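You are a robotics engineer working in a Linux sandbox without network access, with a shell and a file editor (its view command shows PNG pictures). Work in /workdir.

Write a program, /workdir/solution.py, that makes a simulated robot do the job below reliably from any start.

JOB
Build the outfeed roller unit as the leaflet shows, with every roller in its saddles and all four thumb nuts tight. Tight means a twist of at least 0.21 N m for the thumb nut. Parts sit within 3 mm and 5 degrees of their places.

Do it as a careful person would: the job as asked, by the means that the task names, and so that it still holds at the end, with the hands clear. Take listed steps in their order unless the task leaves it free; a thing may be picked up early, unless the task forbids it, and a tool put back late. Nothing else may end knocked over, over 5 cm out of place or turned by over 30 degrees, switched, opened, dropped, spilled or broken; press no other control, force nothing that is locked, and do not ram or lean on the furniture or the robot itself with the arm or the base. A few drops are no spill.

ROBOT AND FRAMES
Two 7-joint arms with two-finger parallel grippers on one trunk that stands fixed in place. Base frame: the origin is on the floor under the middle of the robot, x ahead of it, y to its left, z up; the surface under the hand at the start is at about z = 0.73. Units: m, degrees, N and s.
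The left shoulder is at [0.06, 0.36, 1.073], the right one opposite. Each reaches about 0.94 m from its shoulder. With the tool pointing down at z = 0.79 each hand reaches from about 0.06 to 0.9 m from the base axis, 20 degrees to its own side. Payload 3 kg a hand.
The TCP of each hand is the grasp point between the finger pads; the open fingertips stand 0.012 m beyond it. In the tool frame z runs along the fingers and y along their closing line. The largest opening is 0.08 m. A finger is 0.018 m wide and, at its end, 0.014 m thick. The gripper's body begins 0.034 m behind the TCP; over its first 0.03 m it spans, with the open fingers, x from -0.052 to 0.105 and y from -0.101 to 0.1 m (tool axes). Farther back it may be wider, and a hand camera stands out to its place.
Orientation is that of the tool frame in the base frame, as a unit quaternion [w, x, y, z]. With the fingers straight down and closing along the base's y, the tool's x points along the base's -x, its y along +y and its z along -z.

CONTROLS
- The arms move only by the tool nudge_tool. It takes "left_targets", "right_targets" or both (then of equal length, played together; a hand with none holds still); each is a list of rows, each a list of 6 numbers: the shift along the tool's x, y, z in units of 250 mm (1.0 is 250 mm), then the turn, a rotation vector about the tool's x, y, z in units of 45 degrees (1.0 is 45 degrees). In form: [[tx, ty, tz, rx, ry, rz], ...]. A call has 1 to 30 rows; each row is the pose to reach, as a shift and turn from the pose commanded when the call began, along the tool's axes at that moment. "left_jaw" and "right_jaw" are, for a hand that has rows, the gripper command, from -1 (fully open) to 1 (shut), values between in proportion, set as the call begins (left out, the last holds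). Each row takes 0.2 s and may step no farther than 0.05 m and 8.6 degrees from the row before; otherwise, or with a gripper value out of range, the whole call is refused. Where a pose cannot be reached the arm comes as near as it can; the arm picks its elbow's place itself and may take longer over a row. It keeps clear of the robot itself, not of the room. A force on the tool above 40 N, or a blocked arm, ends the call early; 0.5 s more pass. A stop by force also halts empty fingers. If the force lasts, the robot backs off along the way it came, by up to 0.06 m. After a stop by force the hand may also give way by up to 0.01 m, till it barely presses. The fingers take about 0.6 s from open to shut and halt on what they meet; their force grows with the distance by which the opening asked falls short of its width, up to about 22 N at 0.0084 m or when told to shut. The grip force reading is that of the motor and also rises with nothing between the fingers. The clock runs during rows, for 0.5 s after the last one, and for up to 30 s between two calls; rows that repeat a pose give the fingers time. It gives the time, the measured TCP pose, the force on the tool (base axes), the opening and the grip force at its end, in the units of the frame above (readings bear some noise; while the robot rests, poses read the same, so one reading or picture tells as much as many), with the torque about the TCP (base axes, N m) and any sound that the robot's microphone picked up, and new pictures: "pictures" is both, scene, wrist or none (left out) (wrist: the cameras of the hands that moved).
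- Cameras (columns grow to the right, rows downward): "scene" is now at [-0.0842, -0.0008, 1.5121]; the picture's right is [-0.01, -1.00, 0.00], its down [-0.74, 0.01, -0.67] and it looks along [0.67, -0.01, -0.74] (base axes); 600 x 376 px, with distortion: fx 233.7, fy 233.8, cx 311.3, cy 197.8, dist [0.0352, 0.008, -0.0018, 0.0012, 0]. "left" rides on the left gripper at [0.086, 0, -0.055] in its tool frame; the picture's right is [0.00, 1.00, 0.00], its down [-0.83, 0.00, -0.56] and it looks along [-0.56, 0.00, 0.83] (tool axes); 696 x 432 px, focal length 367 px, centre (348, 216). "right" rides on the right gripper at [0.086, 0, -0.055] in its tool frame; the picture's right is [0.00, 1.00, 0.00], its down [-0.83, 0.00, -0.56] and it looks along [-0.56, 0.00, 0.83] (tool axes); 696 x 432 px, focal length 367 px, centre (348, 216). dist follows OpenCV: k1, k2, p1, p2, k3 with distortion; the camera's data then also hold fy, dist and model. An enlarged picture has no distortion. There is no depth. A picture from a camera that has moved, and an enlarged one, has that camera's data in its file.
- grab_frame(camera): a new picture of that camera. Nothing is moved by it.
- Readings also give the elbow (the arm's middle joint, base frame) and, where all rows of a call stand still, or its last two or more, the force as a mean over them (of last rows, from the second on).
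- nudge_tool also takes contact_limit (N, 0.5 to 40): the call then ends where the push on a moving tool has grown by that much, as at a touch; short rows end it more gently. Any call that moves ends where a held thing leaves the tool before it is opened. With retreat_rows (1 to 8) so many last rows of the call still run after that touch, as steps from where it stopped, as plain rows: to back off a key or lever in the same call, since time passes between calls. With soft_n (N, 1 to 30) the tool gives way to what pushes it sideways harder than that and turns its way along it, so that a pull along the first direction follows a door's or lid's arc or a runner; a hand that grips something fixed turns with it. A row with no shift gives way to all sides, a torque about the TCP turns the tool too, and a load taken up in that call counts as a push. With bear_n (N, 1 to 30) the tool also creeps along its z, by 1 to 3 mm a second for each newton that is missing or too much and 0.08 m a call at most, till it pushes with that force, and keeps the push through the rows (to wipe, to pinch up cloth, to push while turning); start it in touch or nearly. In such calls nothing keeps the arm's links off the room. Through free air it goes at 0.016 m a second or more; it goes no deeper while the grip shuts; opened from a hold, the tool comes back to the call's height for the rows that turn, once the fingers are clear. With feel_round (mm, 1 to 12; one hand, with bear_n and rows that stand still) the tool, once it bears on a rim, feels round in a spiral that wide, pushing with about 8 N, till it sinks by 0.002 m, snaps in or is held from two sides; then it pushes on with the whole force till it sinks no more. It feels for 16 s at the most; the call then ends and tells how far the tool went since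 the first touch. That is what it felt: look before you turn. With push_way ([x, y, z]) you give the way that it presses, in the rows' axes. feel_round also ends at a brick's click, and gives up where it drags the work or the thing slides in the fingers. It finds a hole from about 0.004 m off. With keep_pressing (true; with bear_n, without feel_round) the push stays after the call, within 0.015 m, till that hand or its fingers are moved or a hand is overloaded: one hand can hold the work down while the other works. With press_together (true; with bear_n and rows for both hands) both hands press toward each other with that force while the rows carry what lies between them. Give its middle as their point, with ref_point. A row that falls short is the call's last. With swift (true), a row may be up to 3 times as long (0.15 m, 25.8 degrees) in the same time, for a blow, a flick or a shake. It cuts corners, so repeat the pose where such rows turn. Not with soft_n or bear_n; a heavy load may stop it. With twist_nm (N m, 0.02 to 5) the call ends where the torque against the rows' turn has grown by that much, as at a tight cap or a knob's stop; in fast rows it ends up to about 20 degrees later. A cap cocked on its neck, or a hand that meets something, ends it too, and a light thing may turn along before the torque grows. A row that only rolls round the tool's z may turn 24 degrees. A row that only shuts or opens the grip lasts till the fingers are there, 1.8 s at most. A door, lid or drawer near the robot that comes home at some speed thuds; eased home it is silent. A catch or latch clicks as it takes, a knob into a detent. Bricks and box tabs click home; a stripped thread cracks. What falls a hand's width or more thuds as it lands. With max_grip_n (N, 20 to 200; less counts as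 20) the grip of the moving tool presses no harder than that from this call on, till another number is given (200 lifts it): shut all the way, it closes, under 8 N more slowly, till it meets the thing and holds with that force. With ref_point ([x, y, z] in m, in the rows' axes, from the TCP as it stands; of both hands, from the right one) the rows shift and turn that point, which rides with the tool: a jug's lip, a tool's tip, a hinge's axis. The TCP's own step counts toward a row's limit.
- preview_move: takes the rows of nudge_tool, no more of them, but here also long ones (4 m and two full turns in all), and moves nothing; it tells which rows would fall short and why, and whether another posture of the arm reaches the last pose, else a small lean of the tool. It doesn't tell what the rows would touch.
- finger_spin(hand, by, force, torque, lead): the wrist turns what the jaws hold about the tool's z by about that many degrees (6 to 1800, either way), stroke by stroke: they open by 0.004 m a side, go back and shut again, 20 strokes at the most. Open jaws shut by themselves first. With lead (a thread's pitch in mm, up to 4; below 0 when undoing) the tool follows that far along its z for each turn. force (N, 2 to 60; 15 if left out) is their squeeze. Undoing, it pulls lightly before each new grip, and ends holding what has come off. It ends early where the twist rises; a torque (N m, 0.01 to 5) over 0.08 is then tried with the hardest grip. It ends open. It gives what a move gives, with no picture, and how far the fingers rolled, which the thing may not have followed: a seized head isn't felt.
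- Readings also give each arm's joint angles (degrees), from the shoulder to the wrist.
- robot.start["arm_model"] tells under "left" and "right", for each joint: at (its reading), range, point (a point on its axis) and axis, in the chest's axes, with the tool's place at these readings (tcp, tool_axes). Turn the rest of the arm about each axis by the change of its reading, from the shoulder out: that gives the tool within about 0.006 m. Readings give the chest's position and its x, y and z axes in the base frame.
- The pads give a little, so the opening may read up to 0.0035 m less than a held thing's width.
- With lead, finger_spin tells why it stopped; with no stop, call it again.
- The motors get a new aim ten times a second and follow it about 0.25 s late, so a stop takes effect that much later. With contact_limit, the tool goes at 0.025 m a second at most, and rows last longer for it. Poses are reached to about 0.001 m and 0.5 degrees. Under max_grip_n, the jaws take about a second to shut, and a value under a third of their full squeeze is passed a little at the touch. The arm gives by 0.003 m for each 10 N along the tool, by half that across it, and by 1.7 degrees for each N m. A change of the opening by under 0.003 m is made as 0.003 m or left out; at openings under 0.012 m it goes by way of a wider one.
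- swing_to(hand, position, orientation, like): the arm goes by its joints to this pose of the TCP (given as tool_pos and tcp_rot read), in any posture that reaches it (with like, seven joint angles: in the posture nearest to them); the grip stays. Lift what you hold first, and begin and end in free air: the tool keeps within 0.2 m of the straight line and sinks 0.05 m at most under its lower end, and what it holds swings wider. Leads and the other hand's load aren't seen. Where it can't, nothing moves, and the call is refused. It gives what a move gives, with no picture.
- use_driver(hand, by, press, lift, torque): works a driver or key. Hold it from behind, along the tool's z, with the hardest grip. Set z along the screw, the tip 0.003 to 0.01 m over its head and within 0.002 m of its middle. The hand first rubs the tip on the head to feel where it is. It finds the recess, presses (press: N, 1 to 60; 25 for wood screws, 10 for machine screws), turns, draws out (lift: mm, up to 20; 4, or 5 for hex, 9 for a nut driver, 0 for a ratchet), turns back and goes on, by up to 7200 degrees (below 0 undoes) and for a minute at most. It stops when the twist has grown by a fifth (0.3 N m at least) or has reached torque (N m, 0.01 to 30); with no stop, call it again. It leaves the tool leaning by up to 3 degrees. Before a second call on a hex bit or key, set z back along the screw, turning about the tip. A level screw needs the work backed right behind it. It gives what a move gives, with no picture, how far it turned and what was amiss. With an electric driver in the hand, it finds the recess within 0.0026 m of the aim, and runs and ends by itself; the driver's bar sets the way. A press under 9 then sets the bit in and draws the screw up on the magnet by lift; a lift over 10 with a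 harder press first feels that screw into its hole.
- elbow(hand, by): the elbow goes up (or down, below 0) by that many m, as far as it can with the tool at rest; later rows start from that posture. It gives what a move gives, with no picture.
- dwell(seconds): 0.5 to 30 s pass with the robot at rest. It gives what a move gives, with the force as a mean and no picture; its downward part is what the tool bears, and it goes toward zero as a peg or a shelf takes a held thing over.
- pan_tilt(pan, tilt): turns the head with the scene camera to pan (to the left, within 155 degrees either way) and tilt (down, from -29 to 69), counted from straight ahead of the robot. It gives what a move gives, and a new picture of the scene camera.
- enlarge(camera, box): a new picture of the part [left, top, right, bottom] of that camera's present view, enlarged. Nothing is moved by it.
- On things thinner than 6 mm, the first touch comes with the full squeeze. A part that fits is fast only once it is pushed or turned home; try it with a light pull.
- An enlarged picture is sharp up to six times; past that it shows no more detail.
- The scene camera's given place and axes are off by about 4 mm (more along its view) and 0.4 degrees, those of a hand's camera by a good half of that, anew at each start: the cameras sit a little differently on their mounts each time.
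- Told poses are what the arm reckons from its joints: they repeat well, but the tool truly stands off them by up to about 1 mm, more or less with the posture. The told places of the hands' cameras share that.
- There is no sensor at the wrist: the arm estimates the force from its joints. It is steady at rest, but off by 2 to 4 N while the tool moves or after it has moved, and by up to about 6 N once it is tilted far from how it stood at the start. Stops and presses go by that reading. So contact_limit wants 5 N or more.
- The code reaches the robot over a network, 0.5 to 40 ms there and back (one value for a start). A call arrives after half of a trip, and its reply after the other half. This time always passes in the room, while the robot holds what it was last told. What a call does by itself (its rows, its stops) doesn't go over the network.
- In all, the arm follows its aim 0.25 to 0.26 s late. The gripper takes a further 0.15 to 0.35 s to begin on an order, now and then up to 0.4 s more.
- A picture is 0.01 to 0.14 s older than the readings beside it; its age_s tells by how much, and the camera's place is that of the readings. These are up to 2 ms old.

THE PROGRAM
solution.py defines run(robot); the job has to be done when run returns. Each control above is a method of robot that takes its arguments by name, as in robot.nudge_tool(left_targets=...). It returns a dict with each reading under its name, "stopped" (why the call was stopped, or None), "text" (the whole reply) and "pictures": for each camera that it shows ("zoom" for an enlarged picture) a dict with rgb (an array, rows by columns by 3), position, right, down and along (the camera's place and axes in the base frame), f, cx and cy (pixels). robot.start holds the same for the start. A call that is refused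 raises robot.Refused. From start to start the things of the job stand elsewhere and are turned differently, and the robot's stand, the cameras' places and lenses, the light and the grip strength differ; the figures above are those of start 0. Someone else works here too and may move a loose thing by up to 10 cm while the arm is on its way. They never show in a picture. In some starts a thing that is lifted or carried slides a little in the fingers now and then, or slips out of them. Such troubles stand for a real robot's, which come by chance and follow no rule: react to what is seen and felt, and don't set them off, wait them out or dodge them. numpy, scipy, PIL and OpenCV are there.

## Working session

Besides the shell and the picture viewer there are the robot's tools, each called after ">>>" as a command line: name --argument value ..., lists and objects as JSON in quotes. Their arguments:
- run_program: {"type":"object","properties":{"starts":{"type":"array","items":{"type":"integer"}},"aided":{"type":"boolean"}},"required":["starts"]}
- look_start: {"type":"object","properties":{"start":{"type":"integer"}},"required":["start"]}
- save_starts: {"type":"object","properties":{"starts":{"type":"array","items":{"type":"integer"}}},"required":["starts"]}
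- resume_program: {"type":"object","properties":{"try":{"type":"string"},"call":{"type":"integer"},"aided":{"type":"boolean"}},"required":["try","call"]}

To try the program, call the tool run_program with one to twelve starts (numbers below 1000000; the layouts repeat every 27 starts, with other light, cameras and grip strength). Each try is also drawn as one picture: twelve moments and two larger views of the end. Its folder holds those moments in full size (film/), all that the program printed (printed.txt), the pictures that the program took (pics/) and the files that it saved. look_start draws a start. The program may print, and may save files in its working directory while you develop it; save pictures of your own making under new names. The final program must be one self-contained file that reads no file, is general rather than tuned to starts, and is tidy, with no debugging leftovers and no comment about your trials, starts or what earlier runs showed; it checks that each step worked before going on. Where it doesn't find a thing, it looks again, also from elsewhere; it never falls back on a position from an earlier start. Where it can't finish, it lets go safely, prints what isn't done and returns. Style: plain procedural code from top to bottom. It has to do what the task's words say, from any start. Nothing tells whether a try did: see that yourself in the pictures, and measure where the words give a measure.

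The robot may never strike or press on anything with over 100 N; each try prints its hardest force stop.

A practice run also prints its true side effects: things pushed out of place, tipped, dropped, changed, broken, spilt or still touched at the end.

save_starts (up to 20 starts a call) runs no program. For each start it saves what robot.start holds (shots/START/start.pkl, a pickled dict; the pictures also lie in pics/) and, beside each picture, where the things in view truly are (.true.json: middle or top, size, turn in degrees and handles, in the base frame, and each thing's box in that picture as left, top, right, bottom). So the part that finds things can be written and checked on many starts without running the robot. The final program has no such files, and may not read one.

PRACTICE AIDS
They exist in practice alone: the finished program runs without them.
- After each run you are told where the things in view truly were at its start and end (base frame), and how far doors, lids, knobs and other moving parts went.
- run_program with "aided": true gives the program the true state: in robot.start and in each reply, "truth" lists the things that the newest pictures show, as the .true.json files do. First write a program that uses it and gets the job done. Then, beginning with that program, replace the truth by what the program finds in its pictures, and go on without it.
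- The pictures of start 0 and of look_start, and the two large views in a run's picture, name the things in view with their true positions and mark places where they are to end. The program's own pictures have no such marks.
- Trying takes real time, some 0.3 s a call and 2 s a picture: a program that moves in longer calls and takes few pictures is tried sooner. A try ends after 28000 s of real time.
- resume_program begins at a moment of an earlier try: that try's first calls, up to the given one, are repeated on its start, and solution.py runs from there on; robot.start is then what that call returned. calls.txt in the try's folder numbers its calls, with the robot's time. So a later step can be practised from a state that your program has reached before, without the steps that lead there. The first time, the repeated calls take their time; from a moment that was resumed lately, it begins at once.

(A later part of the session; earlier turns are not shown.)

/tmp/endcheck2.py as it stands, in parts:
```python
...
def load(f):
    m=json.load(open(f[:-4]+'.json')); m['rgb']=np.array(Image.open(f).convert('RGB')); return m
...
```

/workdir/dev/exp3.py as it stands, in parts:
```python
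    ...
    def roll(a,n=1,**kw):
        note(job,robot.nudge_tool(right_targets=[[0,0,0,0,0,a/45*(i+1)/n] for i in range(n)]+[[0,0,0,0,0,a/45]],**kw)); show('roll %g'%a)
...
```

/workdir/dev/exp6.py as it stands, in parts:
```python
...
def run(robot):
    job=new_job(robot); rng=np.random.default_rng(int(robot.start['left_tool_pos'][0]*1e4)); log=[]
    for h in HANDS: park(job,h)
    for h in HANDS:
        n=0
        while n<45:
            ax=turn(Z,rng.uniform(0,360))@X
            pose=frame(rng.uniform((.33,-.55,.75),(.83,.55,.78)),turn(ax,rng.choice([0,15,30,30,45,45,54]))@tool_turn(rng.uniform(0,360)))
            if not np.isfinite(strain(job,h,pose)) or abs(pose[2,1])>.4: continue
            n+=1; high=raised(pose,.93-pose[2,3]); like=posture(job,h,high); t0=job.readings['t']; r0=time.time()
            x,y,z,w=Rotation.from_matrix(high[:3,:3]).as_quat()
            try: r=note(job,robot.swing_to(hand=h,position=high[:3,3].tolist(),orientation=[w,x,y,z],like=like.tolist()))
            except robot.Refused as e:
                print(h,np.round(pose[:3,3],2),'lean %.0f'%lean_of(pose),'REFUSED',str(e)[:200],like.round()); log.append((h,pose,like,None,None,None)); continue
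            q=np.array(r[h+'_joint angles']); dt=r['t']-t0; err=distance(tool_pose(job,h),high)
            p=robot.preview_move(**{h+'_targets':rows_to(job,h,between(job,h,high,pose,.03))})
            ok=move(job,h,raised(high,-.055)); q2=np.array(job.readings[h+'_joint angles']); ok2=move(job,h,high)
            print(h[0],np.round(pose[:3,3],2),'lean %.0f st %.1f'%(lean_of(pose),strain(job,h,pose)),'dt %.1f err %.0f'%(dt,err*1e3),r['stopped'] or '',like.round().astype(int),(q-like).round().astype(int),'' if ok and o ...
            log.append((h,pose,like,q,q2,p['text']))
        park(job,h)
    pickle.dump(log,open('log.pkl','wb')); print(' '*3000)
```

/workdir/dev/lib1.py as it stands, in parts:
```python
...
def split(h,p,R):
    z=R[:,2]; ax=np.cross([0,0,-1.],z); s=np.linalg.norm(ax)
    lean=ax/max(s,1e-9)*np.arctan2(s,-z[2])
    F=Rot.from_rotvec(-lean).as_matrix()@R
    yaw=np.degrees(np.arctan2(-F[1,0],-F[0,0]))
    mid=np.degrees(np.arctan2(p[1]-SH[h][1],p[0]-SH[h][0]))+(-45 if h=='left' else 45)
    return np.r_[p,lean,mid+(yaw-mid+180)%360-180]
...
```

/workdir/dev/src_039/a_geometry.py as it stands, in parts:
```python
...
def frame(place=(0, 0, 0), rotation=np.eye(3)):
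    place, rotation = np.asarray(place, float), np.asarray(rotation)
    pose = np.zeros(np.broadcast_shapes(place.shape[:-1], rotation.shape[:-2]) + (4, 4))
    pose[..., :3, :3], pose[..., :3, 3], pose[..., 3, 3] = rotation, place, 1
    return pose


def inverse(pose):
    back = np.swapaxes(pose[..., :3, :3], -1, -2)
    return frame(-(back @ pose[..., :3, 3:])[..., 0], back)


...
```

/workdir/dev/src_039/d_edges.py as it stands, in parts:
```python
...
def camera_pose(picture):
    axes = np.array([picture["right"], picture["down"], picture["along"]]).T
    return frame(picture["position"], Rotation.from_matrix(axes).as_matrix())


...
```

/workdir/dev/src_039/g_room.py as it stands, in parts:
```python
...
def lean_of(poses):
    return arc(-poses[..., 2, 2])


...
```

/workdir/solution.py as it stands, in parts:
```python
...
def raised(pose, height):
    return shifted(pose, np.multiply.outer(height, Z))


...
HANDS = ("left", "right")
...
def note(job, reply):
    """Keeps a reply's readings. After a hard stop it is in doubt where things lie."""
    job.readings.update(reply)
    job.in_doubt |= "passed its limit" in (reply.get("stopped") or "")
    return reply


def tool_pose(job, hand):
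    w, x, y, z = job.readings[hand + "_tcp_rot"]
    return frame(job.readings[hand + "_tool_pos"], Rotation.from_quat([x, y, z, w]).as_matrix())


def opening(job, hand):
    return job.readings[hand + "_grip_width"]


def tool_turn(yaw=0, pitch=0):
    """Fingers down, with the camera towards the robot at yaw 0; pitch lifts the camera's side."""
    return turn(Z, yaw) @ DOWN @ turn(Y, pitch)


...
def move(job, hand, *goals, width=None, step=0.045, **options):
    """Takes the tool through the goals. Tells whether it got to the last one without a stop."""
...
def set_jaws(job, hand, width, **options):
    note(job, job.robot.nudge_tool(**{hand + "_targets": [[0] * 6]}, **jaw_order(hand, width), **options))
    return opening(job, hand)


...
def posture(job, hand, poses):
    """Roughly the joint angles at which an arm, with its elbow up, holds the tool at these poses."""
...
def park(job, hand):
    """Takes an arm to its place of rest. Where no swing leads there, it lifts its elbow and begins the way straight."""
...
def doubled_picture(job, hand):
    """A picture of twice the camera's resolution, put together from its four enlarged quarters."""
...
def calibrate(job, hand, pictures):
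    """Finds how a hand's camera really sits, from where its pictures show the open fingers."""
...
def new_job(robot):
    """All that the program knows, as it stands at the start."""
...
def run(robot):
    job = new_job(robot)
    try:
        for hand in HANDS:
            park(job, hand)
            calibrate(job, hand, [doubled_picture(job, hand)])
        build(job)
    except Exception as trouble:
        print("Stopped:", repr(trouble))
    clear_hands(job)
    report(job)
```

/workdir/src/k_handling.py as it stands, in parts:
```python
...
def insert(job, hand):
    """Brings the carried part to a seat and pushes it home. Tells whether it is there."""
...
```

```bash
cd /workdir && for s in 187 188 190 194 195 196 197 198; do python3 dev/brief.py 041_start$s | grep -E "^##|DROP|STOP|NOGRIP|LOST|unit!|REF|built|Not done|SPINSTOP|LOOSE|drag" | cut -c1-230; done
```

```text
## 041_start187 (13 plain) 
c307 sad (568,-243,749) r c4.2 w16+25 l0 PUT DROP [-172 -51 130] SOUND ['heard: thud'] noins:p130 down +sad searched
c536 rol (486,291,759) l c1.6 w36+25 l0 PUT DROP [ 70 68 148] SOUND ['heard: thud'] noins:p195 down searched +rol searched
The roller unit is built and its thumb nuts are tight.
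## 041_start188 (13 plain) 
c221 sad (648,-223,750) r c4.6 w16+25 l0 PUT DROP [-78 27 131] SOUND ['heard: thud'] noins:p102 down +sad searched
c283 sad (870,-73,742) u0.0 r c31.1 w16+25 l30 noseat noins:p118 REF down
c376 sad#1 (684,-91,768) r c2.3 w24+25 l0 PUT DROP [-16 -93 128] noins:p141 down +sad searched
c545 rol (674,240,755) l c1.9 w36+17 l0 PUT DROP [119 34 140] noins:p191 down +rol searched
c695 str (660,-353,751) r c2.0 w22+25 l0 PUT DROP [-212 -59 141] SOUND ['heard: thud'] noins:p232 down +str searched
c792 nut (850,-237,740) r c11.7 w29+25 l15 STOP[nudge_tool stopped in row 2 (right hand): the force on the tool p] noseat noins:p259 down find_unit True [-0.8 -0.4  2.1] +nut +nut +nut +nut
c949 nut (801,-296,746) r c2.3 w29+25 l0 PUT DROP [-196 21 132] SOUND ['heard: thud'] noins:p326 down +nut searched
The roller unit is built and its thumb nuts are tight.
## 041_start190 (13 plain)  REF
c426 rol (574,340,759) l c1.6 w36+25 l0 PUT DROP [-89 52 148] SOUND ['heard: thud'] noins:p162 down +rol searched
c630 nut (631,-132,746) l c2.3 w29+25 l0 PUT DROP [-141 83 133] SOUND ['heard: thud'] noins:p221 down +nut searched
c779 nut (371,-173,745) u-0.0 l c15.7 w29+25 l46 noseat noins:p254 PUT DROP [-229 162 219] SOUND ['heard: thud'] down +nut searched
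The roller unit is built and its thumb nuts are tight.
## 041_start194 (13 plain) 
c88 rai (805,60,755) l c5.4 w26+25 l15 e(0,0,5) go_round unit!:p71 find_unit True [ 1.   0.3 -0.3] unit!:p99 S1 find_unit True [-2.6  0.7 -0.6] +str +str +rai +rol +rol +rol +rol +nut +nut +nut +nut +sad +sad +sad +sad +sad +sad +
c443 sad#2 (541,-165,749) r c4.2 w16+25 l0 PUT DROP [-145 9 129] SOUND ['heard: thud'] noins:p210 down +sad searched
c587 sad#2 (539,-179,748) LOST:p246 notake:p246 +sad searched
c1022 nut#2 (620,-184,745) r c2.3 w29+25 l0 STOP[nudge_tool stopped in row 3 (right hand): the force on the tool p] sp1170 S0 sp1019 S0 S0 find_unit True [ 1.2 -1.   2.3] +nut
The roller unit is built and its thumb nuts are tight.
## 041_start195 (11 plain) 
c276 sad (788,-111,750) r c4.6 w16+25 l0 PUT DROP [-129 -125 132] SOUND ['heard: thud'] noins:p122 down +sad searched
c391 sad (555,-308,740) u0.0 r c14.8 w24+25 l30 noseat noins:p152 PUT DROP [-313 9 205] SOUND ['heard: thud'] down searched +sad searched
c625 rol (772,434,756) l c1.6 w36+25 l0 PUT DROP [ 188 -124 139] SOUND ['heard: thud'] noins:p242 down +rol searched
c871 nut (745,-143,748) r c2.3 w29+25 l0 PUT DROP [ 22 61 133] noins:p305 down +nut searched
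c914 nut (489,124,746) u-1.0 LOST:p313 notake:p313 +nut searched
The roller unit is built and its thumb nuts are tight.
## 041_start196 (15 plain) 
c201 sad#1 (744,-34,785) u0.9 r c4.8 w16+25 l19 PUT DROP [ 21 0 171] SOUND ['heard: thud'] noins:p100 down +sad searched
c545 rol (794,349,757) l c1.6 w36+25 l0 PUT DROP [116 -37 140] noins:p199 down searched searched +rol searched
c905 nut#1 (646,-170,745) r c2.3 w29+25 l0 PUT DROP [ -9 83 133] noins:p366 down +nut searched
c1007 nut (831,-138,747) r c10.4 w29+25 l15 noseat noins:p389 PUT DROP [-221 -58 172] SOUND ['heard: thud'] down +nut searched
The roller unit is built and its thumb nuts are tight.
## 041_start197 (14 plain) 
c362 sad (674,-463,742) u0.0 r c14.7 w16+25 l30 noseat noins:p147 PUT DROP [-297 -1 213] SOUND ['heard: thud'] down searched +sad searched
c492 sad#1 (630,-1,767) l c4.2 w16+25 l0 PUT DROP [105 95 130] noins:p208 down +sad searched
c787 nut (804,-216,738) r c9.9 w29+25 l4 noseat noins:p293 PUT DROP [115 -4 146] SOUND ['heard: thud'] down +nut searched
c967 nut (541,-457,737) r c2.3 w29+25 l0 PUT DROP [-242 29 133] SOUND ['heard: thud'] noins:p336 down +nut searched
The roller unit is built and its thumb nuts are tight.
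## 041_start198 (11 plain) 
c358 sad (543,-453,745) u0.9 r c5.2 w16+25 l24 PUT DROP [ 11 28 176] SOUND ['heard: thud'] noins:p141 down +sad searched
c470 rol (575,241,759) l c1.6 w36+25 l0 PUT DROP [ 85 -52 140] SOUND ['heard: thud'] noins:p170 down searched
c514 rol (504,241,758) r c1.5 w36+25 l0 e(2,5,12) STOP[nudge_tool stopped in row 2 (right hand): the force on the tool p] e(3,2,29) e(0,5,10) e(1,0,27) S0 find_unit True [ 0.2  0.2 -0.6] +str +str +rol +rol +nut +nut +nut +nut
c637 rol (645,241,758) l c1.6 w36+25 l0 e(1,-1,10) STOP[nudge_tool stopped in row 2 (left hand): the force on the tool pa] e(3,-1,27) S1 find_unit True [-0.8  0.4  0.3] +str +str +rol +nut +nut +nut +nut
c753 rol (434,241,759) r c1.5 w36+25 l0 e(1,4,10) e(2,2,26) STOP[nudge_tool stopped in row 2 (right hand): the force on the tool p] e(2,3,14) e(0,0,30) e(-1,3,12) STOP[nudge_tool stopped in row 2 (right hand): the force on the too
c878 rol (589,21,788) l c1.8 w36+25 l6 unit!:p372 noins:p372 down find_unit True [-0.3 -5.3  0.3] +str +str +rol +rol +nut +nut +nut +nut
c1162 nut (632,-293,747) r c2.3 w29+25 l0 PUT DROP [-194 -20 133] SOUND ['heard: thud'] noins:p477 down +nut searched
The roller unit is built and its thumb nuts are tight.
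```

```bash
cd /workdir && ls runs/041_start192/pics | grep json | sort -n | tail -5; cat > /tmp/mkstuck.py <<'EOF'
import json,sys,glob,os,numpy as np
sys.path.insert(0,'/workdir'); import solution as S
fs=sorted(glob.glob('runs/041_start192/pics/*.json'),key=lambda f:int(os.path.basename(f).split('_')[0]))
mount=S.frame((0.086,0,-0.055),S.Rotation.from_matrix(np.array([[0,1,0],[-0.83,0,-0.56],[-0.56,0,0.83]]).T).as_matrix())
for f in fs[-5:]:
    p=S.camera_pose(json.load(open(f)))@S.inverse(mount); print(f,p[:3,3].round(3),S.lean_of(p).round(),S.Rotation.from_matrix(p[:3,:3]).as_quat().round(4).tolist())
EOF
python3 /tmp/mkstuck.py; grep -h REFUSED runs/0{36,37,39,41}_*/printed.txt | cut -c1-200 | awk '{$1="";$2="";$3="";print}' | cut -c50- | head -40
```

```text
544_right.json
546_right.json
551_right.json
573_right.json
575_right.json
runs/041_start192/pics/544_right.json [ 0.524 -0.333  0.839] 15.0 [0.3948, 0.9091, 0.0313, 0.1294]
runs/041_start192/pics/546_right.json [ 0.509 -0.385  0.788] 15.0 [0.3943, 0.9094, 0.0271, 0.1294]
runs/041_start192/pics/551_right.json [ 0.513 -0.382  0.793] 23.0 [0.3821, 0.9022, -0.0804, 0.1831]
runs/041_start192/pics/573_right.json [ 0.578 -0.307  0.799] 47.0 [-0.5874, 0.7031, -0.2585, -0.3064]
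runs/041_start192/pics/575_right.json [ 0.62  -0.333  0.86 ] 47.0 [-0.5871, 0.7034, -0.2582, -0.3064]
g moved [ 0.6 -0.2 1. ] [35. 38. 0. 86. 0. 48. 99.] [31.7, 51.9, 11.8, 51.9, 11.6, 85.5, -113.6]
g moved [ 0.6 -0.2 1. ] [35. 39. 0. 87. 0. 47. 98.] [-25.3, -40.5, -0.5, 158.9, -0.2, 61.7, -25.2]
g moved [0.8 0.1 1. ] [ 29. 52. -0. 48. -0. 94. -69.] [-2.2, 23.0, 20.7, 99.6, 23.0, 53.0, 93.6]
g moved [ 0.6 -0.2 1. ] [ 8. 22. 0. 101. 0. 78. 61.] [18.9, 49.5, -7.2, 68.6, -5.7, 25.4, -162.5]
g moved [ 0.6 -0. 1.1] [31. 19. 0. 83. 0. 92. 42.] [4.8, 48.1, -2.2, 52.1, -2.2, 42.4, -174.3]
g moved [0.6 0.2 1. ] [ 52. 46. -0. 65. -0. 58. -130.] [-25.5, -40.6, -0.1, 159.0, -0.3, 61.7, -25.6]
g moved [ 0.7 -0.1 1. ] [ 17. 52. 0. 50. 0. 114. 11.] [25.4, 51.3, -6.5, 59.6, -6.6, 49.4, -147.3]
g moved [0.7 0. 1. ] [ 41. 50. -0. 60. -0. 94. -66.] [42.2, 67.8, 6.1, 22.6, -0.4, 97.1, -131.7]
g moved [0.3 0.5 1.1] [-26. -41. -0. 159. -0. 62. -26.] [42.2, 67.8, 6.1, 22.6, -0.4, 97.1, -131.7]
g moved [ 0.7 -0. 1. ] [27. 46. -0. 64. -0. 79. -8.] [8.6, 53.3, -6.9, 62.5, -12.3, 38.1, -145.1]
g moved [0.7 0. 1. ] [27. 46. 0. 63. 0. 85. 43.] [23.0, 50.4, -4.3, 66.5, -4.6, 34.1, -164.4]
g moved [0.6 0.2 1. ] [ 52. 47. -0. 64. -0. 58. -131.] [-25.4, -40.4, -0.2, 158.9, -0.4, 61.6, -25.4]
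g moved [ 0.6 -0.2 1. ] [10. 33. 0. 82. 0. 96. 45.] [63.6, 55.2, -45.1, 79.1, -25.1, 11.1, -108.1]
g moved [ 0.6 -0. 1.1] [31. 20. 0. 81. 0. 93. 42.] [4.3, 47.3, -1.3, 53.2, -2.6, 42.3, -174.1]
g moved [ 0.6 -0.3 1. ] [ 22. 9. -0. 128. -0. 53. -83.] [133.2, 22.6, -130.6, 153.8, 0.0, 26.1, 48.6]
g moved [ 0.3 -0.5 1.1] [-26. -41. -0. 159. -0. 62. -26.] [133.2, 22.6, -130.6, 153.8, 0.0, 26.1, 48.6]
g moved [ 0.3 -0.5 1.1] [-26. -41. -0. 159. -0. 62. -26.] [134.8, 43.1, -149.4, 154.7, 22.2, 56.2, -12.0]
g moved [ 0.3 -0.5 1.1] [-26. -41. -0. 159. -0. 62. -26.] [126.1, 47.2, -156.1, 152.2, 17.8, 73.2, -42.3]
g moved [ 0.3 -0.5 1.1] [-26. -41. -0. 159. -0. 62. -26.] [114.8, 51.8, -147.4, 151.7, 25.7, 76.4, -49.8]
```

```bash
cd /workdir && cat > dev/h_stuck.py <<'EOF'

def run(robot):
    job = new_job(robot); hand = 'right'
    np.set_printoptions(precision=2, suppress=True, linewidth=200)
    home = frame((0.35, -0.5, 1.05), tool_turn())
    def J(tag): print(tag, job.readings[hand + '_joint angles'], tool_pose(job, hand)[:3, 3], 'lean %.0f' % lean_of(tool_pose(job, hand)), 'elbow', job.readings[hand + '_elbow'], flush=True)
    def sw(p, like=True):
        k = {'like': posture(job, hand, p).tolist() if like is True else like} if like else {}
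        try: note(job, robot.swing_to(hand=hand, position=p[:3, 3].tolist(), orientation=np.roll(Rotation.from_matrix(p[:3, :3]).as_quat(), 1).tolist(), **k)); return True
        except robot.Refused: return False
    for h in HANDS: park(job, h)
    low = frame((0.513, -0.382, 0.80), Rotation.from_quat([0.3821, 0.9022, -0.0804, 0.1831]).as_matrix())
    def reproduce():
        for _ in range(4):
            try: park(job, hand); break
            except Stuck: pass
        J('home')
        print(sw(raised(low, 0.06), [42.9, 36.6, -40.3, 149.7, -17.6, -12.8, 74.9])); J('swung'); move(job, hand, low); J('low')
        move(job, hand, raised(low, .2)); J('risen')
    chance = np.random.default_rng(1)
    reproduce(); print('home like', sw(home)); print('home any', sw(home, False)); J('after'); print('home like', sw(home)); J('after')
    reproduce(); p = tool_pose(job, hand); print('same place', sw(p)); J('after'); print('home like', sw(home)); J('after')
    for rep in range(3):
        reproduce()
        for i in range(30):
            p = frame(chance.uniform((.4, -.55, 1.0), (.7, -.15, 1.2)), tool_turn(chance.uniform(-60, 60)))
            if sw(p): print('accepted', i, p[:3, 3], posture(job, hand, p)); break
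        J('after'); print('home like', sw(home)); J('after')
    for place in ((.6, -.4, 1.05), (.5, -.5, 1.1), (.65, -.36, 1.0)):
        reproduce(); print('straight', place, move(job, hand, frame(place, tool_turn()))); J('out')
        note(job, robot.elbow(hand=hand, by=0.3)); J('elbow'); print('home like', sw(home)); J('after')
EOF
cp dev/solution_040.py solution.py && cat dev/h_stuck.py >> solution.py
```

```text
(no output)
```

>>> run_program --starts '[192]' --aided true

```text
start 192: the program ran to its end; ended at 104 s after 48 calls; force stops 0; side effects: none; picture: runs/042_start192/film.png
truly, at the start (base frame, m): side rail middle [0.581, -0.09, 0.756], turned -90.0 degrees; keeper strip middle [0.71, -0.402, 0.753], turned 0.0 degrees; side rail middle [0.923, -0.181, 0.743], turned 90.0 degrees; keeper strip middle [0.71, -0.457, 0.753], turned 0.0 degrees; nylon saddle middle [0.507, -0.236, 0.738], turned -87.0 degrees; nylon saddle middle [0.512, -0.383, 0.738], turned -136.0 degrees; nylon saddle middle [0.666, -0.29, 0.75], turned 7.0 degrees; nylon saddle middle [0.609, -0.271, 0.75], turned 7.0 degrees; nylon saddle middle [0.607, -0.509, 0.741], turned 163.0 degrees; nylon saddle middle [0.811, -0.514, 0.738], turned -175.0 degrees; nylon saddle middle [0.505, -0.099, 0.738], turned -89.0 degrees; nylon saddle middle [0.545, -0.329, 0.75], turned -132.0 degrees; steel roller middle [0.585, 0.191, 0.759], turned 0.0 degrees; steel roller middle [0.655, 0.191, 0.759], turned 0.0 degrees; steel roller middle [0.725, 0.191, 0.759], turned 0.0 degrees; steel roller middle [0.868, 0.169, 0.757], turned -162.0 degrees
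truly, at the end (base frame, m): side rail middle [0.581, -0.09, 0.756], turned -90.0 degrees; keeper strip middle [0.71, -0.402, 0.753], turned 0.0 degrees; side rail middle [0.923, -0.181, 0.743], turned 90.0 degrees; keeper strip middle [0.71, -0.457, 0.753], turned 0.0 degrees; nylon saddle middle [0.507, -0.236, 0.738], turned -87.0 degrees; nylon saddle middle [0.512, -0.383, 0.738], turned -136.0 degrees; nylon saddle middle [0.666, -0.29, 0.75], turned 7.0 degrees; nylon saddle middle [0.609, -0.271, 0.75], turned 7.0 degrees; nylon saddle middle [0.607, -0.509, 0.741], turned 163.0 degrees; nylon saddle middle [0.811, -0.514, 0.738], turned -175.0 degrees; nylon saddle middle [0.505, -0.099, 0.738], turned -89.0 degrees; nylon saddle middle [0.545, -0.329, 0.75], turned -132.0 degrees; steel roller middle [0.585, 0.191, 0.759], turned 0.0 degrees; steel roller middle [0.655, 0.191, 0.759], turned 0.0 degrees; steel roller middle [0.725, 0.191, 0.759], turned 0.0 degrees; steel roller middle [0.868, 0.169, 0.757], turned -162.0 degrees
 [-0.0709, -0.2979, 1.3659]
home [-25.4, -40.9, -0.3, 159.2, -0.3, 61.4, -25.3] [ 0.35 -0.5   1.05] lean 0 elbow [-0.0709, -0.2979, 1.3659]
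True
swung [59.5, 14.0, -62.8, 152.8, -41.7, 5.8, 85.9] [ 0.51 -0.38  0.86] lean 23 elbow [0.1811, -0.3001, 1.3711]
low [48.8, 27.8, -50.2, 150.9, -35.1, -5.4, 86.4] [ 0.51 -0.38  0.8 ] lean 23 elbow [0.2362, -0.2561, 1.328]
risen [59.4, -28.6, -58.0, 148.5, -60.7, 48.6, 90.6] [ 0.51 -0.38  1.  ] lean 23 elbow [0.0632, -0.493, 1.3712]
straight (0.6, -0.4, 1.05) True
out [91.8, -36.8, -85.1, 119.0, -39.6, 69.7, 23.6] [ 0.6  -0.4   1.05] lean 0 elbow [0.1481, -0.541, 1.3301]
elbow [86.8, -6.8, -89.4, 121.6, -7.9, 58.5, 1.5] [ 0.6  -0.4   1.05] lean 0 elbow [0.1399, -0.401, 1.3871]
home like True
after [-25.4, -40.8, -0.4, 159.1, -0.2, 61.5, -25.6] [ 0.35 -0.5   1.05] lean 0 elbow [-0.07, -0.2991, 1.366]
home [-25.4, -40.8, -0.4, 159.1, -0.2, 61.5, -25.6] [ 0.35 -0.5   1.05] lean 0 elbow [-0.07, -0.2991, 1.366]
True
swung [59.3, 13.9, -62.7, 152.7, -42.5, 5.9, 86.7] [ 0.51 -0.38  0.86] lean 23 elbow [0.1811, -0.3011, 1.371]
low [48.9, 28.1, -50.5, 150.9, -36.2, -5.8, 87.1] [ 0.51 -0.38  0.8 ] lean 23 elbow [0.2361, -0.2548, 1.3272]
risen [58.4, -27.7, -57.2, 148.2, -59.4, 47.9, 89.5] [ 0.51 -0.38  1.  ] lean 23 elbow [0.0631, -0.4881, 1.374]
straight (0.5, -0.5, 1.1) True
out [62.7, -49.1, -64.5, 128.5, -43.4, 81.0, 16.9] [ 0.5 -0.5  1.1] lean 0 elbow [0.0269, -0.5859, 1.307]
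elbow [23.9, -20.7, -37.9, 131.5, -13.9, 65.7, -6.4] [ 0.5 -0.5  1.1] lean 0 elbow [0.0339, -0.427, 1.392]
home like True
after [-25.6, -40.7, -0.1, 159.1, -0.2, 61.6, -25.5] [ 0.35 -0.5   1.05] lean 0 elbow [-0.0701, -0.298, 1.3659]
home [-25.6, -40.7, -0.1, 159.1, -0.2, 61.6, -25.5] [ 0.35 -0.5   1.05] lean 0 elbow [-0.0701, -0.298, 1.3659]
True
swung [59.6, 13.8, -62.7, 152.6, -41.8, 6.4, 86.2] [ 0.51 -0.38  0.86] lean 23 elbow [0.18, -0.3001, 1.371]
low [49.4, 28.5, -50.9, 151.0, -35.4, -6.3, 86.8] [ 0.51 -0.38  0.8 ] lean 23 elbow [0.2359, -0.2519, 1.3261]
risen [58.7, -28.1, -57.5, 148.4, -60.0, 47.9, 89.4] [ 0.51 -0.38  1.  ] lean 23 elbow [0.0621, -0.4898, 1.3728]
straight (0.65, -0.36, 1.0) True
out [112.8, -35.7, -103.8, 112.4, -39.0, 63.9, 25.7] [ 0.65 -0.36  1.  ] lean 0 elbow [0.2121, -0.5142, 1.3181]
elbow [142.3, -14.5, -140.3, 114.5, -11.0, 54.6, 7.7] [ 0.65 -0.36  1.  ] lean 0 elbow [0.2031, -0.4039, 1.3631]
home like True
after [-25.5, -40.7, -0.4, 159.0, -0.1, 61.6, -25.6] [ 0.35 -0.5   1.05] lean 0 elbow [-0.0702, -0.2992, 1.366]
```

```bash
cd /workdir && cp dev/solution_040.py solution.py; cat runs/042_start192/printed.txt | cut -c1-170
```

```text
home [-25.4, -40.6, -0.4, 159.0, -0.3, 61.6, -25.5] [ 0.35 -0.5   1.05] lean 0 elbow [-0.0699, -0.2992, 1.3669]
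True
swung [59.8, 13.9, -63.1, 152.7, -42.4, 6.0, 86.8] [ 0.51 -0.38  0.86] lean 23 elbow [0.1799, -0.3001, 1.3711]
low [49.2, 28.2, -50.6, 150.9, -36.0, -5.9, 87.1] [ 0.51 -0.38  0.8 ] lean 23 elbow [0.2357, -0.254, 1.327]
risen [58.6, -27.8, -57.5, 148.3, -59.7, 48.0, 89.6] [ 0.51 -0.38  1.  ] lean 23 elbow [0.063, -0.4889, 1.3728]
home like True
home any True
after [-25.3, -40.6, -0.4, 158.9, -0.4, 61.7, -25.5] [ 0.35 -0.5   1.05] lean 0 elbow [-0.0692, -0.3, 1.3669]
home like True
after [-25.3, -40.6, -0.4, 158.9, -0.4, 61.7, -25.5] [ 0.35 -0.5   1.05] lean 0 elbow [-0.0692, -0.3, 1.3669]
home [-25.3, -40.6, -0.4, 158.9, -0.4, 61.7, -25.5] [ 0.35 -0.5   1.05] lean 0 elbow [-0.0692, -0.3, 1.3669]
True
swung [58.6, 13.6, -62.0, 152.6, -42.9, 6.3, 86.9] [ 0.51 -0.38  0.86] lean 23 elbow [0.1809, -0.3023, 1.371]
low [49.2, 28.4, -50.7, 150.8, -36.2, -5.9, 87.7] [ 0.51 -0.38  0.8 ] lean 23 elbow [0.236, -0.2532, 1.3261]
risen [58.9, -28.4, -57.7, 148.5, -60.2, 48.2, 89.8] [ 0.51 -0.38  1.  ] lean 23 elbow [0.062, -0.4911, 1.3718]
same place True
after [-16.5, -16.6, 16.3, 152.7, -24.2, 29.3, 65.3] [ 0.51 -0.38  1.  ] lean 23 elbow [0.053, -0.3341, 1.398]
home like True
after [-25.5, -40.6, -0.1, 158.9, -0.3, 61.8, -25.5] [ 0.35 -0.5   1.05] lean 0 elbow [-0.0689, -0.2991, 1.3671]
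home [-25.5, -40.6, -0.1, 158.9, -0.3, 61.8, -25.5] [ 0.35 -0.5   1.05] lean 0 elbow [-0.0689, -0.2991, 1.3671]
True
swung [57.7, 13.2, -61.2, 152.4, -43.2, 6.7, 87.0] [ 0.51 -0.38  0.86] lean 23 elbow [0.1798, -0.3049, 1.372]
low [48.5, 28.2, -50.5, 150.5, -37.7, -5.9, 88.5] [ 0.51 -0.38  0.8 ] lean 23 elbow [0.2371, -0.256, 1.327]
risen [59.8, -29.2, -58.2, 148.5, -61.2, 48.9, 90.8] [ 0.51 -0.38  1.  ] lean 23 elbow [0.062, -0.4961, 1.37]
accepted 0 [ 0.55 -0.17  1.03] [ 21.05  -0.52  -0.   125.69  -0.    54.83 -32.78]
after [25.8, -0.4, -4.7, 125.6, -0.1, 55.0, -32.6] [ 0.55 -0.17  1.03] lean 0 elbow [0.135, -0.3311, 1.3901]
home like True
after [-25.6, -40.5, -0.3, 158.8, -0.1, 61.9, -25.8] [ 0.35 -0.5   1.05] lean 0 elbow [-0.069, -0.299, 1.3669]
home [-25.6, -40.5, -0.3, 158.8, -0.1, 61.9, -25.8] [ 0.35 -0.5   1.05] lean 0 elbow [-0.069, -0.299, 1.3669]
True
swung [58.7, 13.7, -62.0, 152.6, -42.0, 6.4, 86.3] [ 0.51 -0.38  0.86] lean 23 elbow [0.1811, -0.3018, 1.371]
low [49.2, 28.2, -51.0, 151.0, -36.4, -6.2, 87.4] [ 0.51 -0.38  0.8 ] lean 23 elbow [0.2359, -0.254, 1.3269]
risen [59.0, -28.2, -57.8, 148.4, -60.4, 47.9, 89.9] [ 0.51 -0.38  1.  ] lean 23 elbow [0.063, -0.491, 1.3721]
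accepted 0 [ 0.49 -0.38  1.17] [ -2.76 -22.7    0.   128.28   0.    74.43   8.14]
after [-2.8, -22.8, 0.0, 128.4, 0.0, 74.2, 8.1] [ 0.49 -0.38  1.17] lean 0 elbow [0.0141, -0.3581, 1.3961]
home like True
after [-25.4, -40.7, -0.3, 159.1, -0.3, 61.6, -25.4] [ 0.35 -0.5   1.05] lean 0 elbow [-0.0701, -0.299, 1.366]
home [-25.4, -40.7, -0.3, 159.1, -0.3, 61.6, -25.4] [ 0.35 -0.5   1.05] lean 0 elbow [-0.0701, -0.299, 1.366]
True
swung [59.3, 13.7, -62.6, 152.8, -42.1, 5.9, 86.3] [ 0.51 -0.38  0.86] lean 23 elbow [0.1801, -0.301, 1.3709]
low [49.1, 28.2, -50.6, 150.8, -35.6, -5.7, 86.6] [ 0.51 -0.38  0.8 ] lean 23 elbow [0.2359, -0.2541, 1.3272]
risen [59.2, -29.0, -57.9, 148.7, -61.5, 48.5, 90.7] [ 0.51 -0.38  1.  ] lean 23 elbow [0.0611, -0.4942, 1.3709]
accepted 0 [ 0.56 -0.54  1.15] [-19.54  -4.61  -0.   112.1   -0.    72.5  -24.12]
after [-16.7, -4.7, -2.7, 112.2, -0.3, 72.6, -23.7] [ 0.56 -0.54  1.15] lean 0 elbow [0.113, -0.38, 1.395]
home like True
after [-25.4, -40.9, -0.3, 159.2, -0.3, 61.4, -25.3] [ 0.35 -0.5   1.05] lean 0 elbow [-0.0709, -0.2979, 1.3659]
home [-25.4, -40.9, -0.3, 159.2, -0.3, 61.4, -25.3] [ 0.35 -0.5   1.05] lean 0 elbow [-0.0709, -0.2979, 1.3659]
True
swung [59.5, 14.0, -62.8, 152.8, -41.7, 5.8, 85.9] [ 0.51 -0.38  0.86] lean 23 elbow [0.1811, -0.3001, 1.3711]
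low [48.8, 27.8, -50.2, 150.9, -35.1, -5.4, 86.4] [ 0.51 -0.38  0.8 ] lean 23 elbow [0.2362, -0.2561, 1.328]
risen [59.4, -28.6, -58.0, 148.5, -60.7, 48.6, 90.6] [ 0.51 -0.38  1.  ] lean 23 elbow [0.0632, -0.493, 1.3712]
straight (0.6, -0.4, 1.05) True
out [91.8, -36.8, -85.1, 119.0, -39.6, 69.7, 23.6] [ 0.6  -0.4   1.05] lean 0 elbow [0.1481, -0.541, 1.3301]
elbow [86.8, -6.8, -89.4, 121.6, -7.9, 58.5, 1.5] [ 0.6  -0.4   1.05] lean 0 elbow [0.1399, -0.401, 1.3871]
home like True
after [-25.4, -40.8, -0.4, 159.1, -0.2, 61.5, -25.6] [ 0.35 -0.5   1.05] lean 0 elbow [-0.07, -0.2991, 1.366]
home [-25.4, -40.8, -0.4, 159.1, -0.2, 61.5, -25.6] [ 0.35 -0.5   1.05] lean 0 elbow [-0.07, -0.2991, 1.366]
True
swung [59.3, 13.9, -62.7, 152.7, -42.5, 5.9, 86.7] [ 0.51 -0.38  0.86] lean 23 elbow [0.1811, -0.3011, 1.371]
low [48.9, 28.1, -50.5, 150.9, -36.2, -5.8, 87.1] [ 0.51 -0.38  0.8 ] lean 23 elbow [0.2361, -0.2548, 1.3272]
risen [58.4, -27.7, -57.2, 148.2, -59.4, 47.9, 89.5] [ 0.51 -0.38  1.  ] lean 23 elbow [0.0631, -0.4881, 1.374]
straight (0.5, -0.5, 1.1) True
out [62.7, -49.1, -64.5, 128.5, -43.4, 81.0, 16.9] [ 0.5 -0.5  1.1] lean 0 elbow [0.0269, -0.5859, 1.307]
elbow [23.9, -20.7, -37.9, 131.5, -13.9, 65.7, -6.4] [ 0.5 -0.5  1.1] lean 0 elbow [0.0339, -0.427, 1.392]
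home like True
after [-25.6, -40.7, -0.1, 159.1, -0.2, 61.6, -25.5] [ 0.35 -0.5   1.05] lean 0 elbow [-0.0701, -0.298, 1.3659]
home [-25.6, -40.7, -0.1, 159.1, -0.2, 61.6, -25.5] [ 0.35 -0.5   1.05] lean 0 elbow [-0.0701, -0.298, 1.3659]
True
swung [59.6, 13.8, -62.7, 152.6, -41.8, 6.4, 86.2] [ 0.51 -0.38  0.86] lean 23 elbow [0.18, -0.3001, 1.371]
low [49.4, 28.5, -50.9, 151.0, -35.4, -6.3, 86.8] [ 0.51 -0.38  0.8 ] lean 23 elbow [0.2359, -0.2519, 1.3261]
risen [58.7, -28.1, -57.5, 148.4, -60.0, 47.9, 89.4] [ 0.51 -0.38  1.  ] lean 23 elbow [0.0621, -0.4898, 1.3728]
straight (0.65, -0.36, 1.0) True
out [112.8, -35.7, -103.8, 112.4, -39.0, 63.9, 25.7] [ 0.65 -0.36  1.  ] lean 0 elbow [0.2121, -0.5142, 1.3181]
elbow [142.3, -14.5, -140.3, 114.5, -11.0, 54.6, 7.7] [ 0.65 -0.36  1.  ] lean 0 elbow [0.2031, -0.4039, 1.3631]
home like True
after [-25.5, -40.7, -0.4, 159.0, -0.1, 61.6, -25.6] [ 0.35 -0.5   1.05] lean 0 elbow [-0.0702, -0.2992, 1.366]
```

```bash
cd /workdir && python3 - <<'EOF'
s=open('dev/h_stuck.py').read()
s=s[:s.index("    def reproduce():")]+'''    def reproduce():
        for _ in range(4):
            try: park(job, hand); break
            except Stuck: pass
        sw(raised(low, 0.06), [42.9, 36.6, -40.3, 149.7, -17.6, -12.8, 74.9])
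        sw(raised(low, .1), [100, 22.6, -100.6, 153.8, 0.0, 26.1, 48.6])
        sw(raised(low, .2), [133.2, 22.6, -130.6, 153.8, 0.0, 26.1, 48.6]); J('\\nflipped')
    chance = np.random.default_rng(1)
    reproduce(); print('home like', sw(home)); print('home any', sw(home, False)); J('after'); print('home like', sw(home)); J('after')
    reproduce(); p = tool_pose(job, hand); print('same place', sw(p)); J('after'); print('home like', sw(home)); J('after')
    for rep in range(3):
        reproduce()
        for i in range(30):
            p = frame(chance.uniform((.4, -.55, 1.0), (.7, -.15, 1.2)), tool_turn(chance.uniform(-60, 60)))
            if sw(p): print('accepted', i, p[:3, 3], posture(job, hand, p)); break
        print('home like', sw(home)); J('after')
    for place in ((.6, -.4, 1.05), (.55, -.45, 1.1), (.65, -.36, 1.0)):
        reproduce(); print('straight', place, move(job, hand, frame(place, tool_turn()))); J('out')
        note(job, robot.elbow(hand=hand, by=0.3)); J('elbow'); print('home like', sw(home)); J('after')
'''
open('dev/h_stuck.py','w').write(s+"    print(' '*3000)\n")
EOF
cp dev/solution_040.py solution.py && cat dev/h_stuck.py >> solution.py
```

```text
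(no output)
```

>>> run_program --starts '[192]' --aided true

```text
start 192: the program ran to its end; ended at 122 s after 48 calls; force stops 0; side effects: none; picture: runs/043_start192/film.png
truly, at the start (base frame, m): side rail middle [0.581, -0.09, 0.756], turned -90.0 degrees; keeper strip middle [0.71, -0.402, 0.753], turned 0.0 degrees; side rail middle [0.923, -0.181, 0.743], turned 90.0 degrees; keeper strip middle [0.71, -0.457, 0.753], turned 0.0 degrees; nylon saddle middle [0.507, -0.236, 0.738], turned -87.0 degrees; nylon saddle middle [0.512, -0.383, 0.738], turned -136.0 degrees; nylon saddle middle [0.666, -0.29, 0.75], turned 7.0 degrees; nylon saddle middle [0.609, -0.271, 0.75], turned 7.0 degrees; nylon saddle middle [0.607, -0.509, 0.741], turned 163.0 degrees; nylon saddle middle [0.811, -0.514, 0.738], turned -175.0 degrees; nylon saddle middle [0.505, -0.099, 0.738], turned -89.0 degrees; nylon saddle middle [0.545, -0.329, 0.75], turned -132.0 degrees; steel roller middle [0.585, 0.191, 0.759], turned 0.0 degrees; steel roller middle [0.655, 0.191, 0.759], turned 0.0 degrees; steel roller middle [0.725, 0.191, 0.759], turned 0.0 degrees; steel roller middle [0.868, 0.169, 0.757], turned -162.0 degrees
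truly, at the end (base frame, m): side rail middle [0.581, -0.09, 0.756], turned -90.0 degrees; keeper strip middle [0.71, -0.402, 0.753], turned 0.0 degrees; side rail middle [0.923, -0.181, 0.743], turned 90.0 degrees; keeper strip middle [0.71, -0.457, 0.753], turned 0.0 degrees; nylon saddle middle [0.507, -0.236, 0.738], turned -87.0 degrees; nylon saddle middle [0.512, -0.383, 0.738], turned -136.0 degrees; nylon saddle middle [0.666, -0.29, 0.75], turned 7.0 degrees; nylon saddle middle [0.609, -0.271, 0.75], turned 7.0 degrees; nylon saddle middle [0.607, -0.509, 0.741], turned 163.0 degrees; nylon saddle middle [0.811, -0.514, 0.738], turned -175.0 degrees; nylon saddle middle [0.505, -0.099, 0.738], turned -89.0 degrees; nylon saddle middle [0.545, -0.329, 0.75], turned -132.0 degrees; steel roller middle [0.585, 0.191, 0.759], turned 0.0 degrees; steel roller middle [0.655, 0.191, 0.759], turned 0.0 degrees; steel roller middle [0.725, 0.191, 0.759], turned 0.0 degrees; steel roller middle [0.868, 0.169, 0.757], turned -162.0 degrees
```

```bash
cd /workdir && cp dev/solution_040.py solution.py; cat runs/043_start192/printed.txt | sed 's/ elbow \[.*//' | cut -c1-150
```

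```text
flipped [133.2, 23.9, -130.4, 153.6, 1.0, 26.8, 47.5] [ 0.51 -0.38  1.  ] lean 23
home like True
home any True
after [-25.6, -40.6, -0.2, 158.9, 0.1, 61.8, -25.9] [ 0.35 -0.5   1.05] lean 0
home like True
after [-25.6, -40.6, -0.2, 158.9, 0.1, 61.8, -25.9] [ 0.35 -0.5   1.05] lean 0

flipped [133.3, 23.8, -130.6, 153.6, 1.4, 26.6, 47.2] [ 0.51 -0.38  1.  ] lean 23
same place True
after [-17.7, -16.8, 17.6, 152.9, -24.6, 28.8, 65.6] [ 0.51 -0.38  1.  ] lean 23
home like True
after [-25.4, -40.8, -0.3, 159.0, -0.4, 61.7, -25.5] [ 0.35 -0.5   1.05] lean 0

flipped [133.2, 23.7, -130.5, 153.5, 0.5, 26.8, 48.1] [ 0.51 -0.38  1.  ] lean 23
accepted 0 [ 0.55 -0.17  1.03] [ 21.05  -0.52  -0.   125.69  -0.    54.83 -32.78]
home like True
after [-25.5, -40.6, -0.4, 159.0, -0.2, 61.7, -25.7] [ 0.35 -0.5   1.05] lean 0

flipped [133.2, 23.8, -130.6, 153.6, 1.8, 26.7, 46.9] [ 0.51 -0.38  1.  ] lean 23
accepted 0 [ 0.49 -0.38  1.17] [ -2.76 -22.7    0.   128.28   0.    74.43   8.14]
home like True
after [-25.5, -40.8, -0.3, 159.2, -0.3, 61.4, -25.5] [ 0.35 -0.5   1.05] lean 0

flipped [133.0, 23.9, -130.3, 153.6, 1.2, 26.7, 47.8] [ 0.51 -0.38  1.  ] lean 23
accepted 0 [ 0.56 -0.54  1.15] [-19.54  -4.61  -0.   112.1   -0.    72.5  -24.12]
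home like True
after [-25.3, -40.9, -0.4, 159.2, -0.3, 61.6, -25.5] [ 0.35 -0.5   1.05] lean 0

flipped [133.1, 23.8, -130.3, 153.4, 1.2, 27.1, 47.6] [ 0.51 -0.38  1.  ] lean 23
straight (0.6, -0.4, 1.05) True
out [129.8, -0.3, -134.1, 121.5, -0.1, 58.4, -4.3] [ 0.6  -0.4   1.05] lean 0
elbow [129.8, -0.2, -134.1, 121.5, 0.0, 58.3, -4.3] [ 0.6  -0.4   1.05] lean 0
home like True
after [-25.5, -40.6, -0.2, 159.0, -0.2, 61.6, -25.3] [ 0.35 -0.5   1.05] lean 0

flipped [133.4, 23.9, -130.6, 153.6, 1.2, 26.9, 47.7] [ 0.51 -0.38  1.  ] lean 23
straight (0.55, -0.45, 1.1) True
out [124.4, 12.9, -137.5, 124.7, 9.5, 65.4, -18.1] [ 0.55 -0.45  1.1 ] lean 0
elbow [124.5, 12.9, -137.5, 124.8, 9.5, 65.3, -18.0] [ 0.55 -0.45  1.1 ] lean 0
home like True
after [-25.5, -40.6, -0.5, 159.0, 0.0, 61.6, -25.9] [ 0.35 -0.5   1.05] lean 0

flipped [132.8, 24.0, -130.0, 153.5, 1.3, 27.0, 47.7] [ 0.51 -0.38  1.  ] lean 23
straight (0.65, -0.36, 1.0) True
out [134.5, -16.8, -131.7, 114.2, -14.8, 55.5, 9.9] [ 0.65 -0.36  1.  ] lean 0
elbow [152.8, -12.9, -151.5, 114.5, -7.1, 54.3, 4.7] [ 0.65 -0.36  1.  ] lean 0
home like True
after [-25.4, -40.5, -0.4, 158.8, -0.2, 61.8, -25.6] [ 0.35 -0.5   1.05] lean 0
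                                                                                                                                                      
```

```bash
cd /workdir && python3 - <<'EOF'
s=open('dev/h_stuck.py').read()
s=s.replace("    low = frame(","""    calibrate(job, hand, [doubled_picture(job, hand)])
    T = min((t for t in robot.grab_frame(camera='scene')['truth'] if 'saddle' in t['name']), key=lambda t: np.linalg.norm(np.subtract(t['centre'], (.666, -.29, .75))))
    print(T)
    g = frame(np.add(T['centre'], (0, 0, .01)), tool_turn(7))
    sw(raised(g, .1)); move(job, hand, g); print('width', set_jaws(job, hand, 0)); move(job, hand, raised(g, .2))
    low = frame(""")
s=s.replace("J('\\nflipped')","J('\\nflipped w%.3f' % opening(job, hand))")
s=s.replace("sw(raised(low, .2), [133.2","sw(raised(low, .195), [133.2")
open('dev/h_stuck.py','w').write(s)
EOF
cp dev/solution_040.py solution.py && cat dev/h_stuck.py >> solution.py
```

```text
(no output)
```

>>> run_program --starts '[192]' --aided true

```text
start 192: the program ran to its end; ended at 135 s after 59 calls; force stops 2, the hardest at 40 N; side effects: none; picture: runs/044_start192/film.png
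truly, at the start (base frame, m): side rail middle [0.581, -0.09, 0.756], turned -90.0 degrees; keeper strip middle [0.71, -0.402, 0.753], turned 0.0 degrees; side rail middle [0.923, -0.181, 0.743], turned 90.0 degrees; keeper strip middle [0.71, -0.457, 0.753], turned 0.0 degrees; nylon saddle middle [0.507, -0.236, 0.738], turned -87.0 degrees; nylon saddle middle [0.512, -0.383, 0.738], turned -136.0 degrees; nylon saddle middle [0.666, -0.29, 0.75], turned 7.0 degrees; nylon saddle middle [0.609, -0.271, 0.75], turned 7.0 degrees; nylon saddle middle [0.607, -0.509, 0.741], turned 163.0 degrees; nylon saddle middle [0.811, -0.514, 0.738], turned -175.0 degrees; nylon saddle middle [0.505, -0.099, 0.738], turned -89.0 degrees; nylon saddle middle [0.545, -0.329, 0.75], turned -132.0 degrees; steel roller middle [0.585, 0.191, 0.759], turned 0.0 degrees; steel roller middle [0.655, 0.191, 0.759], turned 0.0 degrees; steel roller middle [0.725, 0.191, 0.759], turned 0.0 degrees; steel roller middle [0.868, 0.169, 0.757], turned -162.0 degrees
truly, at the end (base frame, m): side rail middle [0.581, -0.09, 0.756], turned -90.0 degrees; keeper strip middle [0.71, -0.402, 0.753], turned 0.0 degrees; side rail middle [0.923, -0.181, 0.743], turned 90.0 degrees; keeper strip middle [0.71, -0.457, 0.753], turned 0.0 degrees; nylon saddle middle [0.507, -0.236, 0.738], turned -87.0 degrees; nylon saddle middle [0.512, -0.383, 0.738], turned -136.0 degrees; nylon saddle middle [0.666, -0.29, 0.75], turned 7.0 degrees; nylon saddle middle [0.609, -0.271, 0.75], turned 7.0 degrees; nylon saddle middle [0.607, -0.509, 0.741], turned 163.0 degrees; nylon saddle middle [0.811, -0.514, 0.738], turned -175.0 degrees; nylon saddle middle [0.505, -0.099, 0.738], turned -89.0 degrees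; nylon saddle middle [0.545, -0.329, 0.75], turned -132.0 degrees; steel roller middle [0.585, 0.191, 0.759], turned 0.0 degrees; steel roller middle [0.655, 0.191, 0.759], turned 0.0 degrees; steel roller middle [0.725, 0.191, 0.759], turned 0.0 degrees; steel roller middle [0.868, 0.169, 0.757], turned -162.0 degrees
```

```bash
cd /workdir && cp dev/solution_040.py solution.py; cat runs/044_start192/printed.txt | sed 's/ elbow \[.*//' | cut -c1-150
```

```text
{'name': 'nylon saddle', 'centre': [0.666, -0.29, 0.75], 'size': [0.024, 0.016, 0.022], 'yaw': 7.0, 'tilt': 0, 'foot_top_z': [0.739, 0.761]}
width 0.0

flipped w0.000 [131.5, 23.7, -128.6, 153.9, 2.2, 25.8, 47.2] [ 0.51 -0.38  0.99] lean 23
home like True
home any True
after [-25.4, -40.6, -0.3, 159.0, -0.2, 61.6, -25.6] [ 0.35 -0.5   1.05] lean 0
home like True
after [-25.4, -40.6, -0.3, 159.0, -0.2, 61.6, -25.6] [ 0.35 -0.5   1.05] lean 0

flipped w0.000 [131.5, 23.7, -128.5, 153.8, 1.7, 26.0, 47.6] [ 0.51 -0.38  0.99] lean 23
same place True
after [-18.0, -16.0, 17.9, 152.8, -25.9, 28.6, 67.4] [ 0.51 -0.38  0.99] lean 23
home like True
after [-25.5, -40.6, -0.2, 158.8, -0.3, 61.8, -25.4] [ 0.35 -0.5   1.05] lean 0

flipped w0.000 [131.5, 23.9, -128.5, 153.9, 1.9, 25.9, 47.2] [ 0.51 -0.38  1.  ] lean 23
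accepted 0 [ 0.55 -0.17  1.03] [ 21.05  -0.52  -0.   125.69  -0.    54.83 -32.78]
home like True
after [-25.5, -40.7, -0.4, 159.0, -0.1, 61.8, -25.5] [ 0.35 -0.5   1.05] lean 0

flipped w0.000 [131.5, 23.9, -128.4, 153.8, 1.8, 26.1, 47.7] [ 0.51 -0.38  1.  ] lean 23
accepted 0 [ 0.49 -0.38  1.17] [ -2.76 -22.7    0.   128.28   0.    74.43   8.14]
home like True
after [-25.3, -40.7, -0.7, 159.0, -0.1, 61.7, -26.0] [ 0.35 -0.5   1.05] lean 0

flipped w0.000 [131.5, 23.8, -128.5, 153.8, 1.8, 26.0, 47.4] [ 0.51 -0.38  1.  ] lean 23
accepted 0 [ 0.56 -0.54  1.15] [-19.54  -4.61  -0.   112.1   -0.    72.5  -24.12]
home like True
after [-25.4, -40.6, -0.5, 158.8, -0.2, 61.9, -25.8] [ 0.35 -0.5   1.05] lean 0

flipped w0.000 [131.5, 23.7, -128.6, 153.7, 1.8, 26.1, 47.2] [ 0.51 -0.38  0.99] lean 23
straight (0.6, -0.4, 1.05) True
out [128.6, 0.1, -133.0, 121.9, 0.4, 57.8, -4.6] [ 0.6  -0.4   1.05] lean 0
elbow [128.6, 0.1, -133.0, 121.9, 0.5, 57.8, -4.5] [ 0.6  -0.4   1.05] lean 0
home like True
after [-25.4, -40.5, -0.5, 158.9, -0.2, 61.8, -25.7] [ 0.35 -0.5   1.05] lean 0

flipped w0.000 [131.2, 24.0, -128.2, 153.8, 2.0, 26.2, 47.5] [ 0.51 -0.38  1.  ] lean 23
straight (0.55, -0.45, 1.1) True
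out [126.1, 12.6, -139.2, 124.8, 9.4, 65.3, -18.0] [ 0.55 -0.45  1.1 ] lean 0
elbow [126.1, 12.6, -139.2, 124.8, 9.5, 65.3, -17.9] [ 0.55 -0.45  1.1 ] lean 0
home like True
after [-25.6, -40.5, -0.2, 158.9, -0.1, 61.8, -25.8] [ 0.35 -0.5   1.05] lean 0

flipped w0.000 [131.3, 23.7, -128.4, 153.7, 1.5, 26.2, 47.7] [ 0.51 -0.38  0.99] lean 23
straight (0.65, -0.36, 1.0) True
out [132.7, -17.1, -129.8, 114.4, -15.6, 55.4, 10.7] [ 0.65 -0.36  1.  ] lean 0
elbow [153.0, -12.7, -151.8, 114.7, -7.0, 54.3, 4.7] [ 0.65 -0.36  1.  ] lean 0
home like True
after [-25.6, -40.6, -0.1, 158.9, -0.2, 61.6, -25.6] [ 0.35 -0.5   1.05] lean 0
                                                                                                                                                      
```

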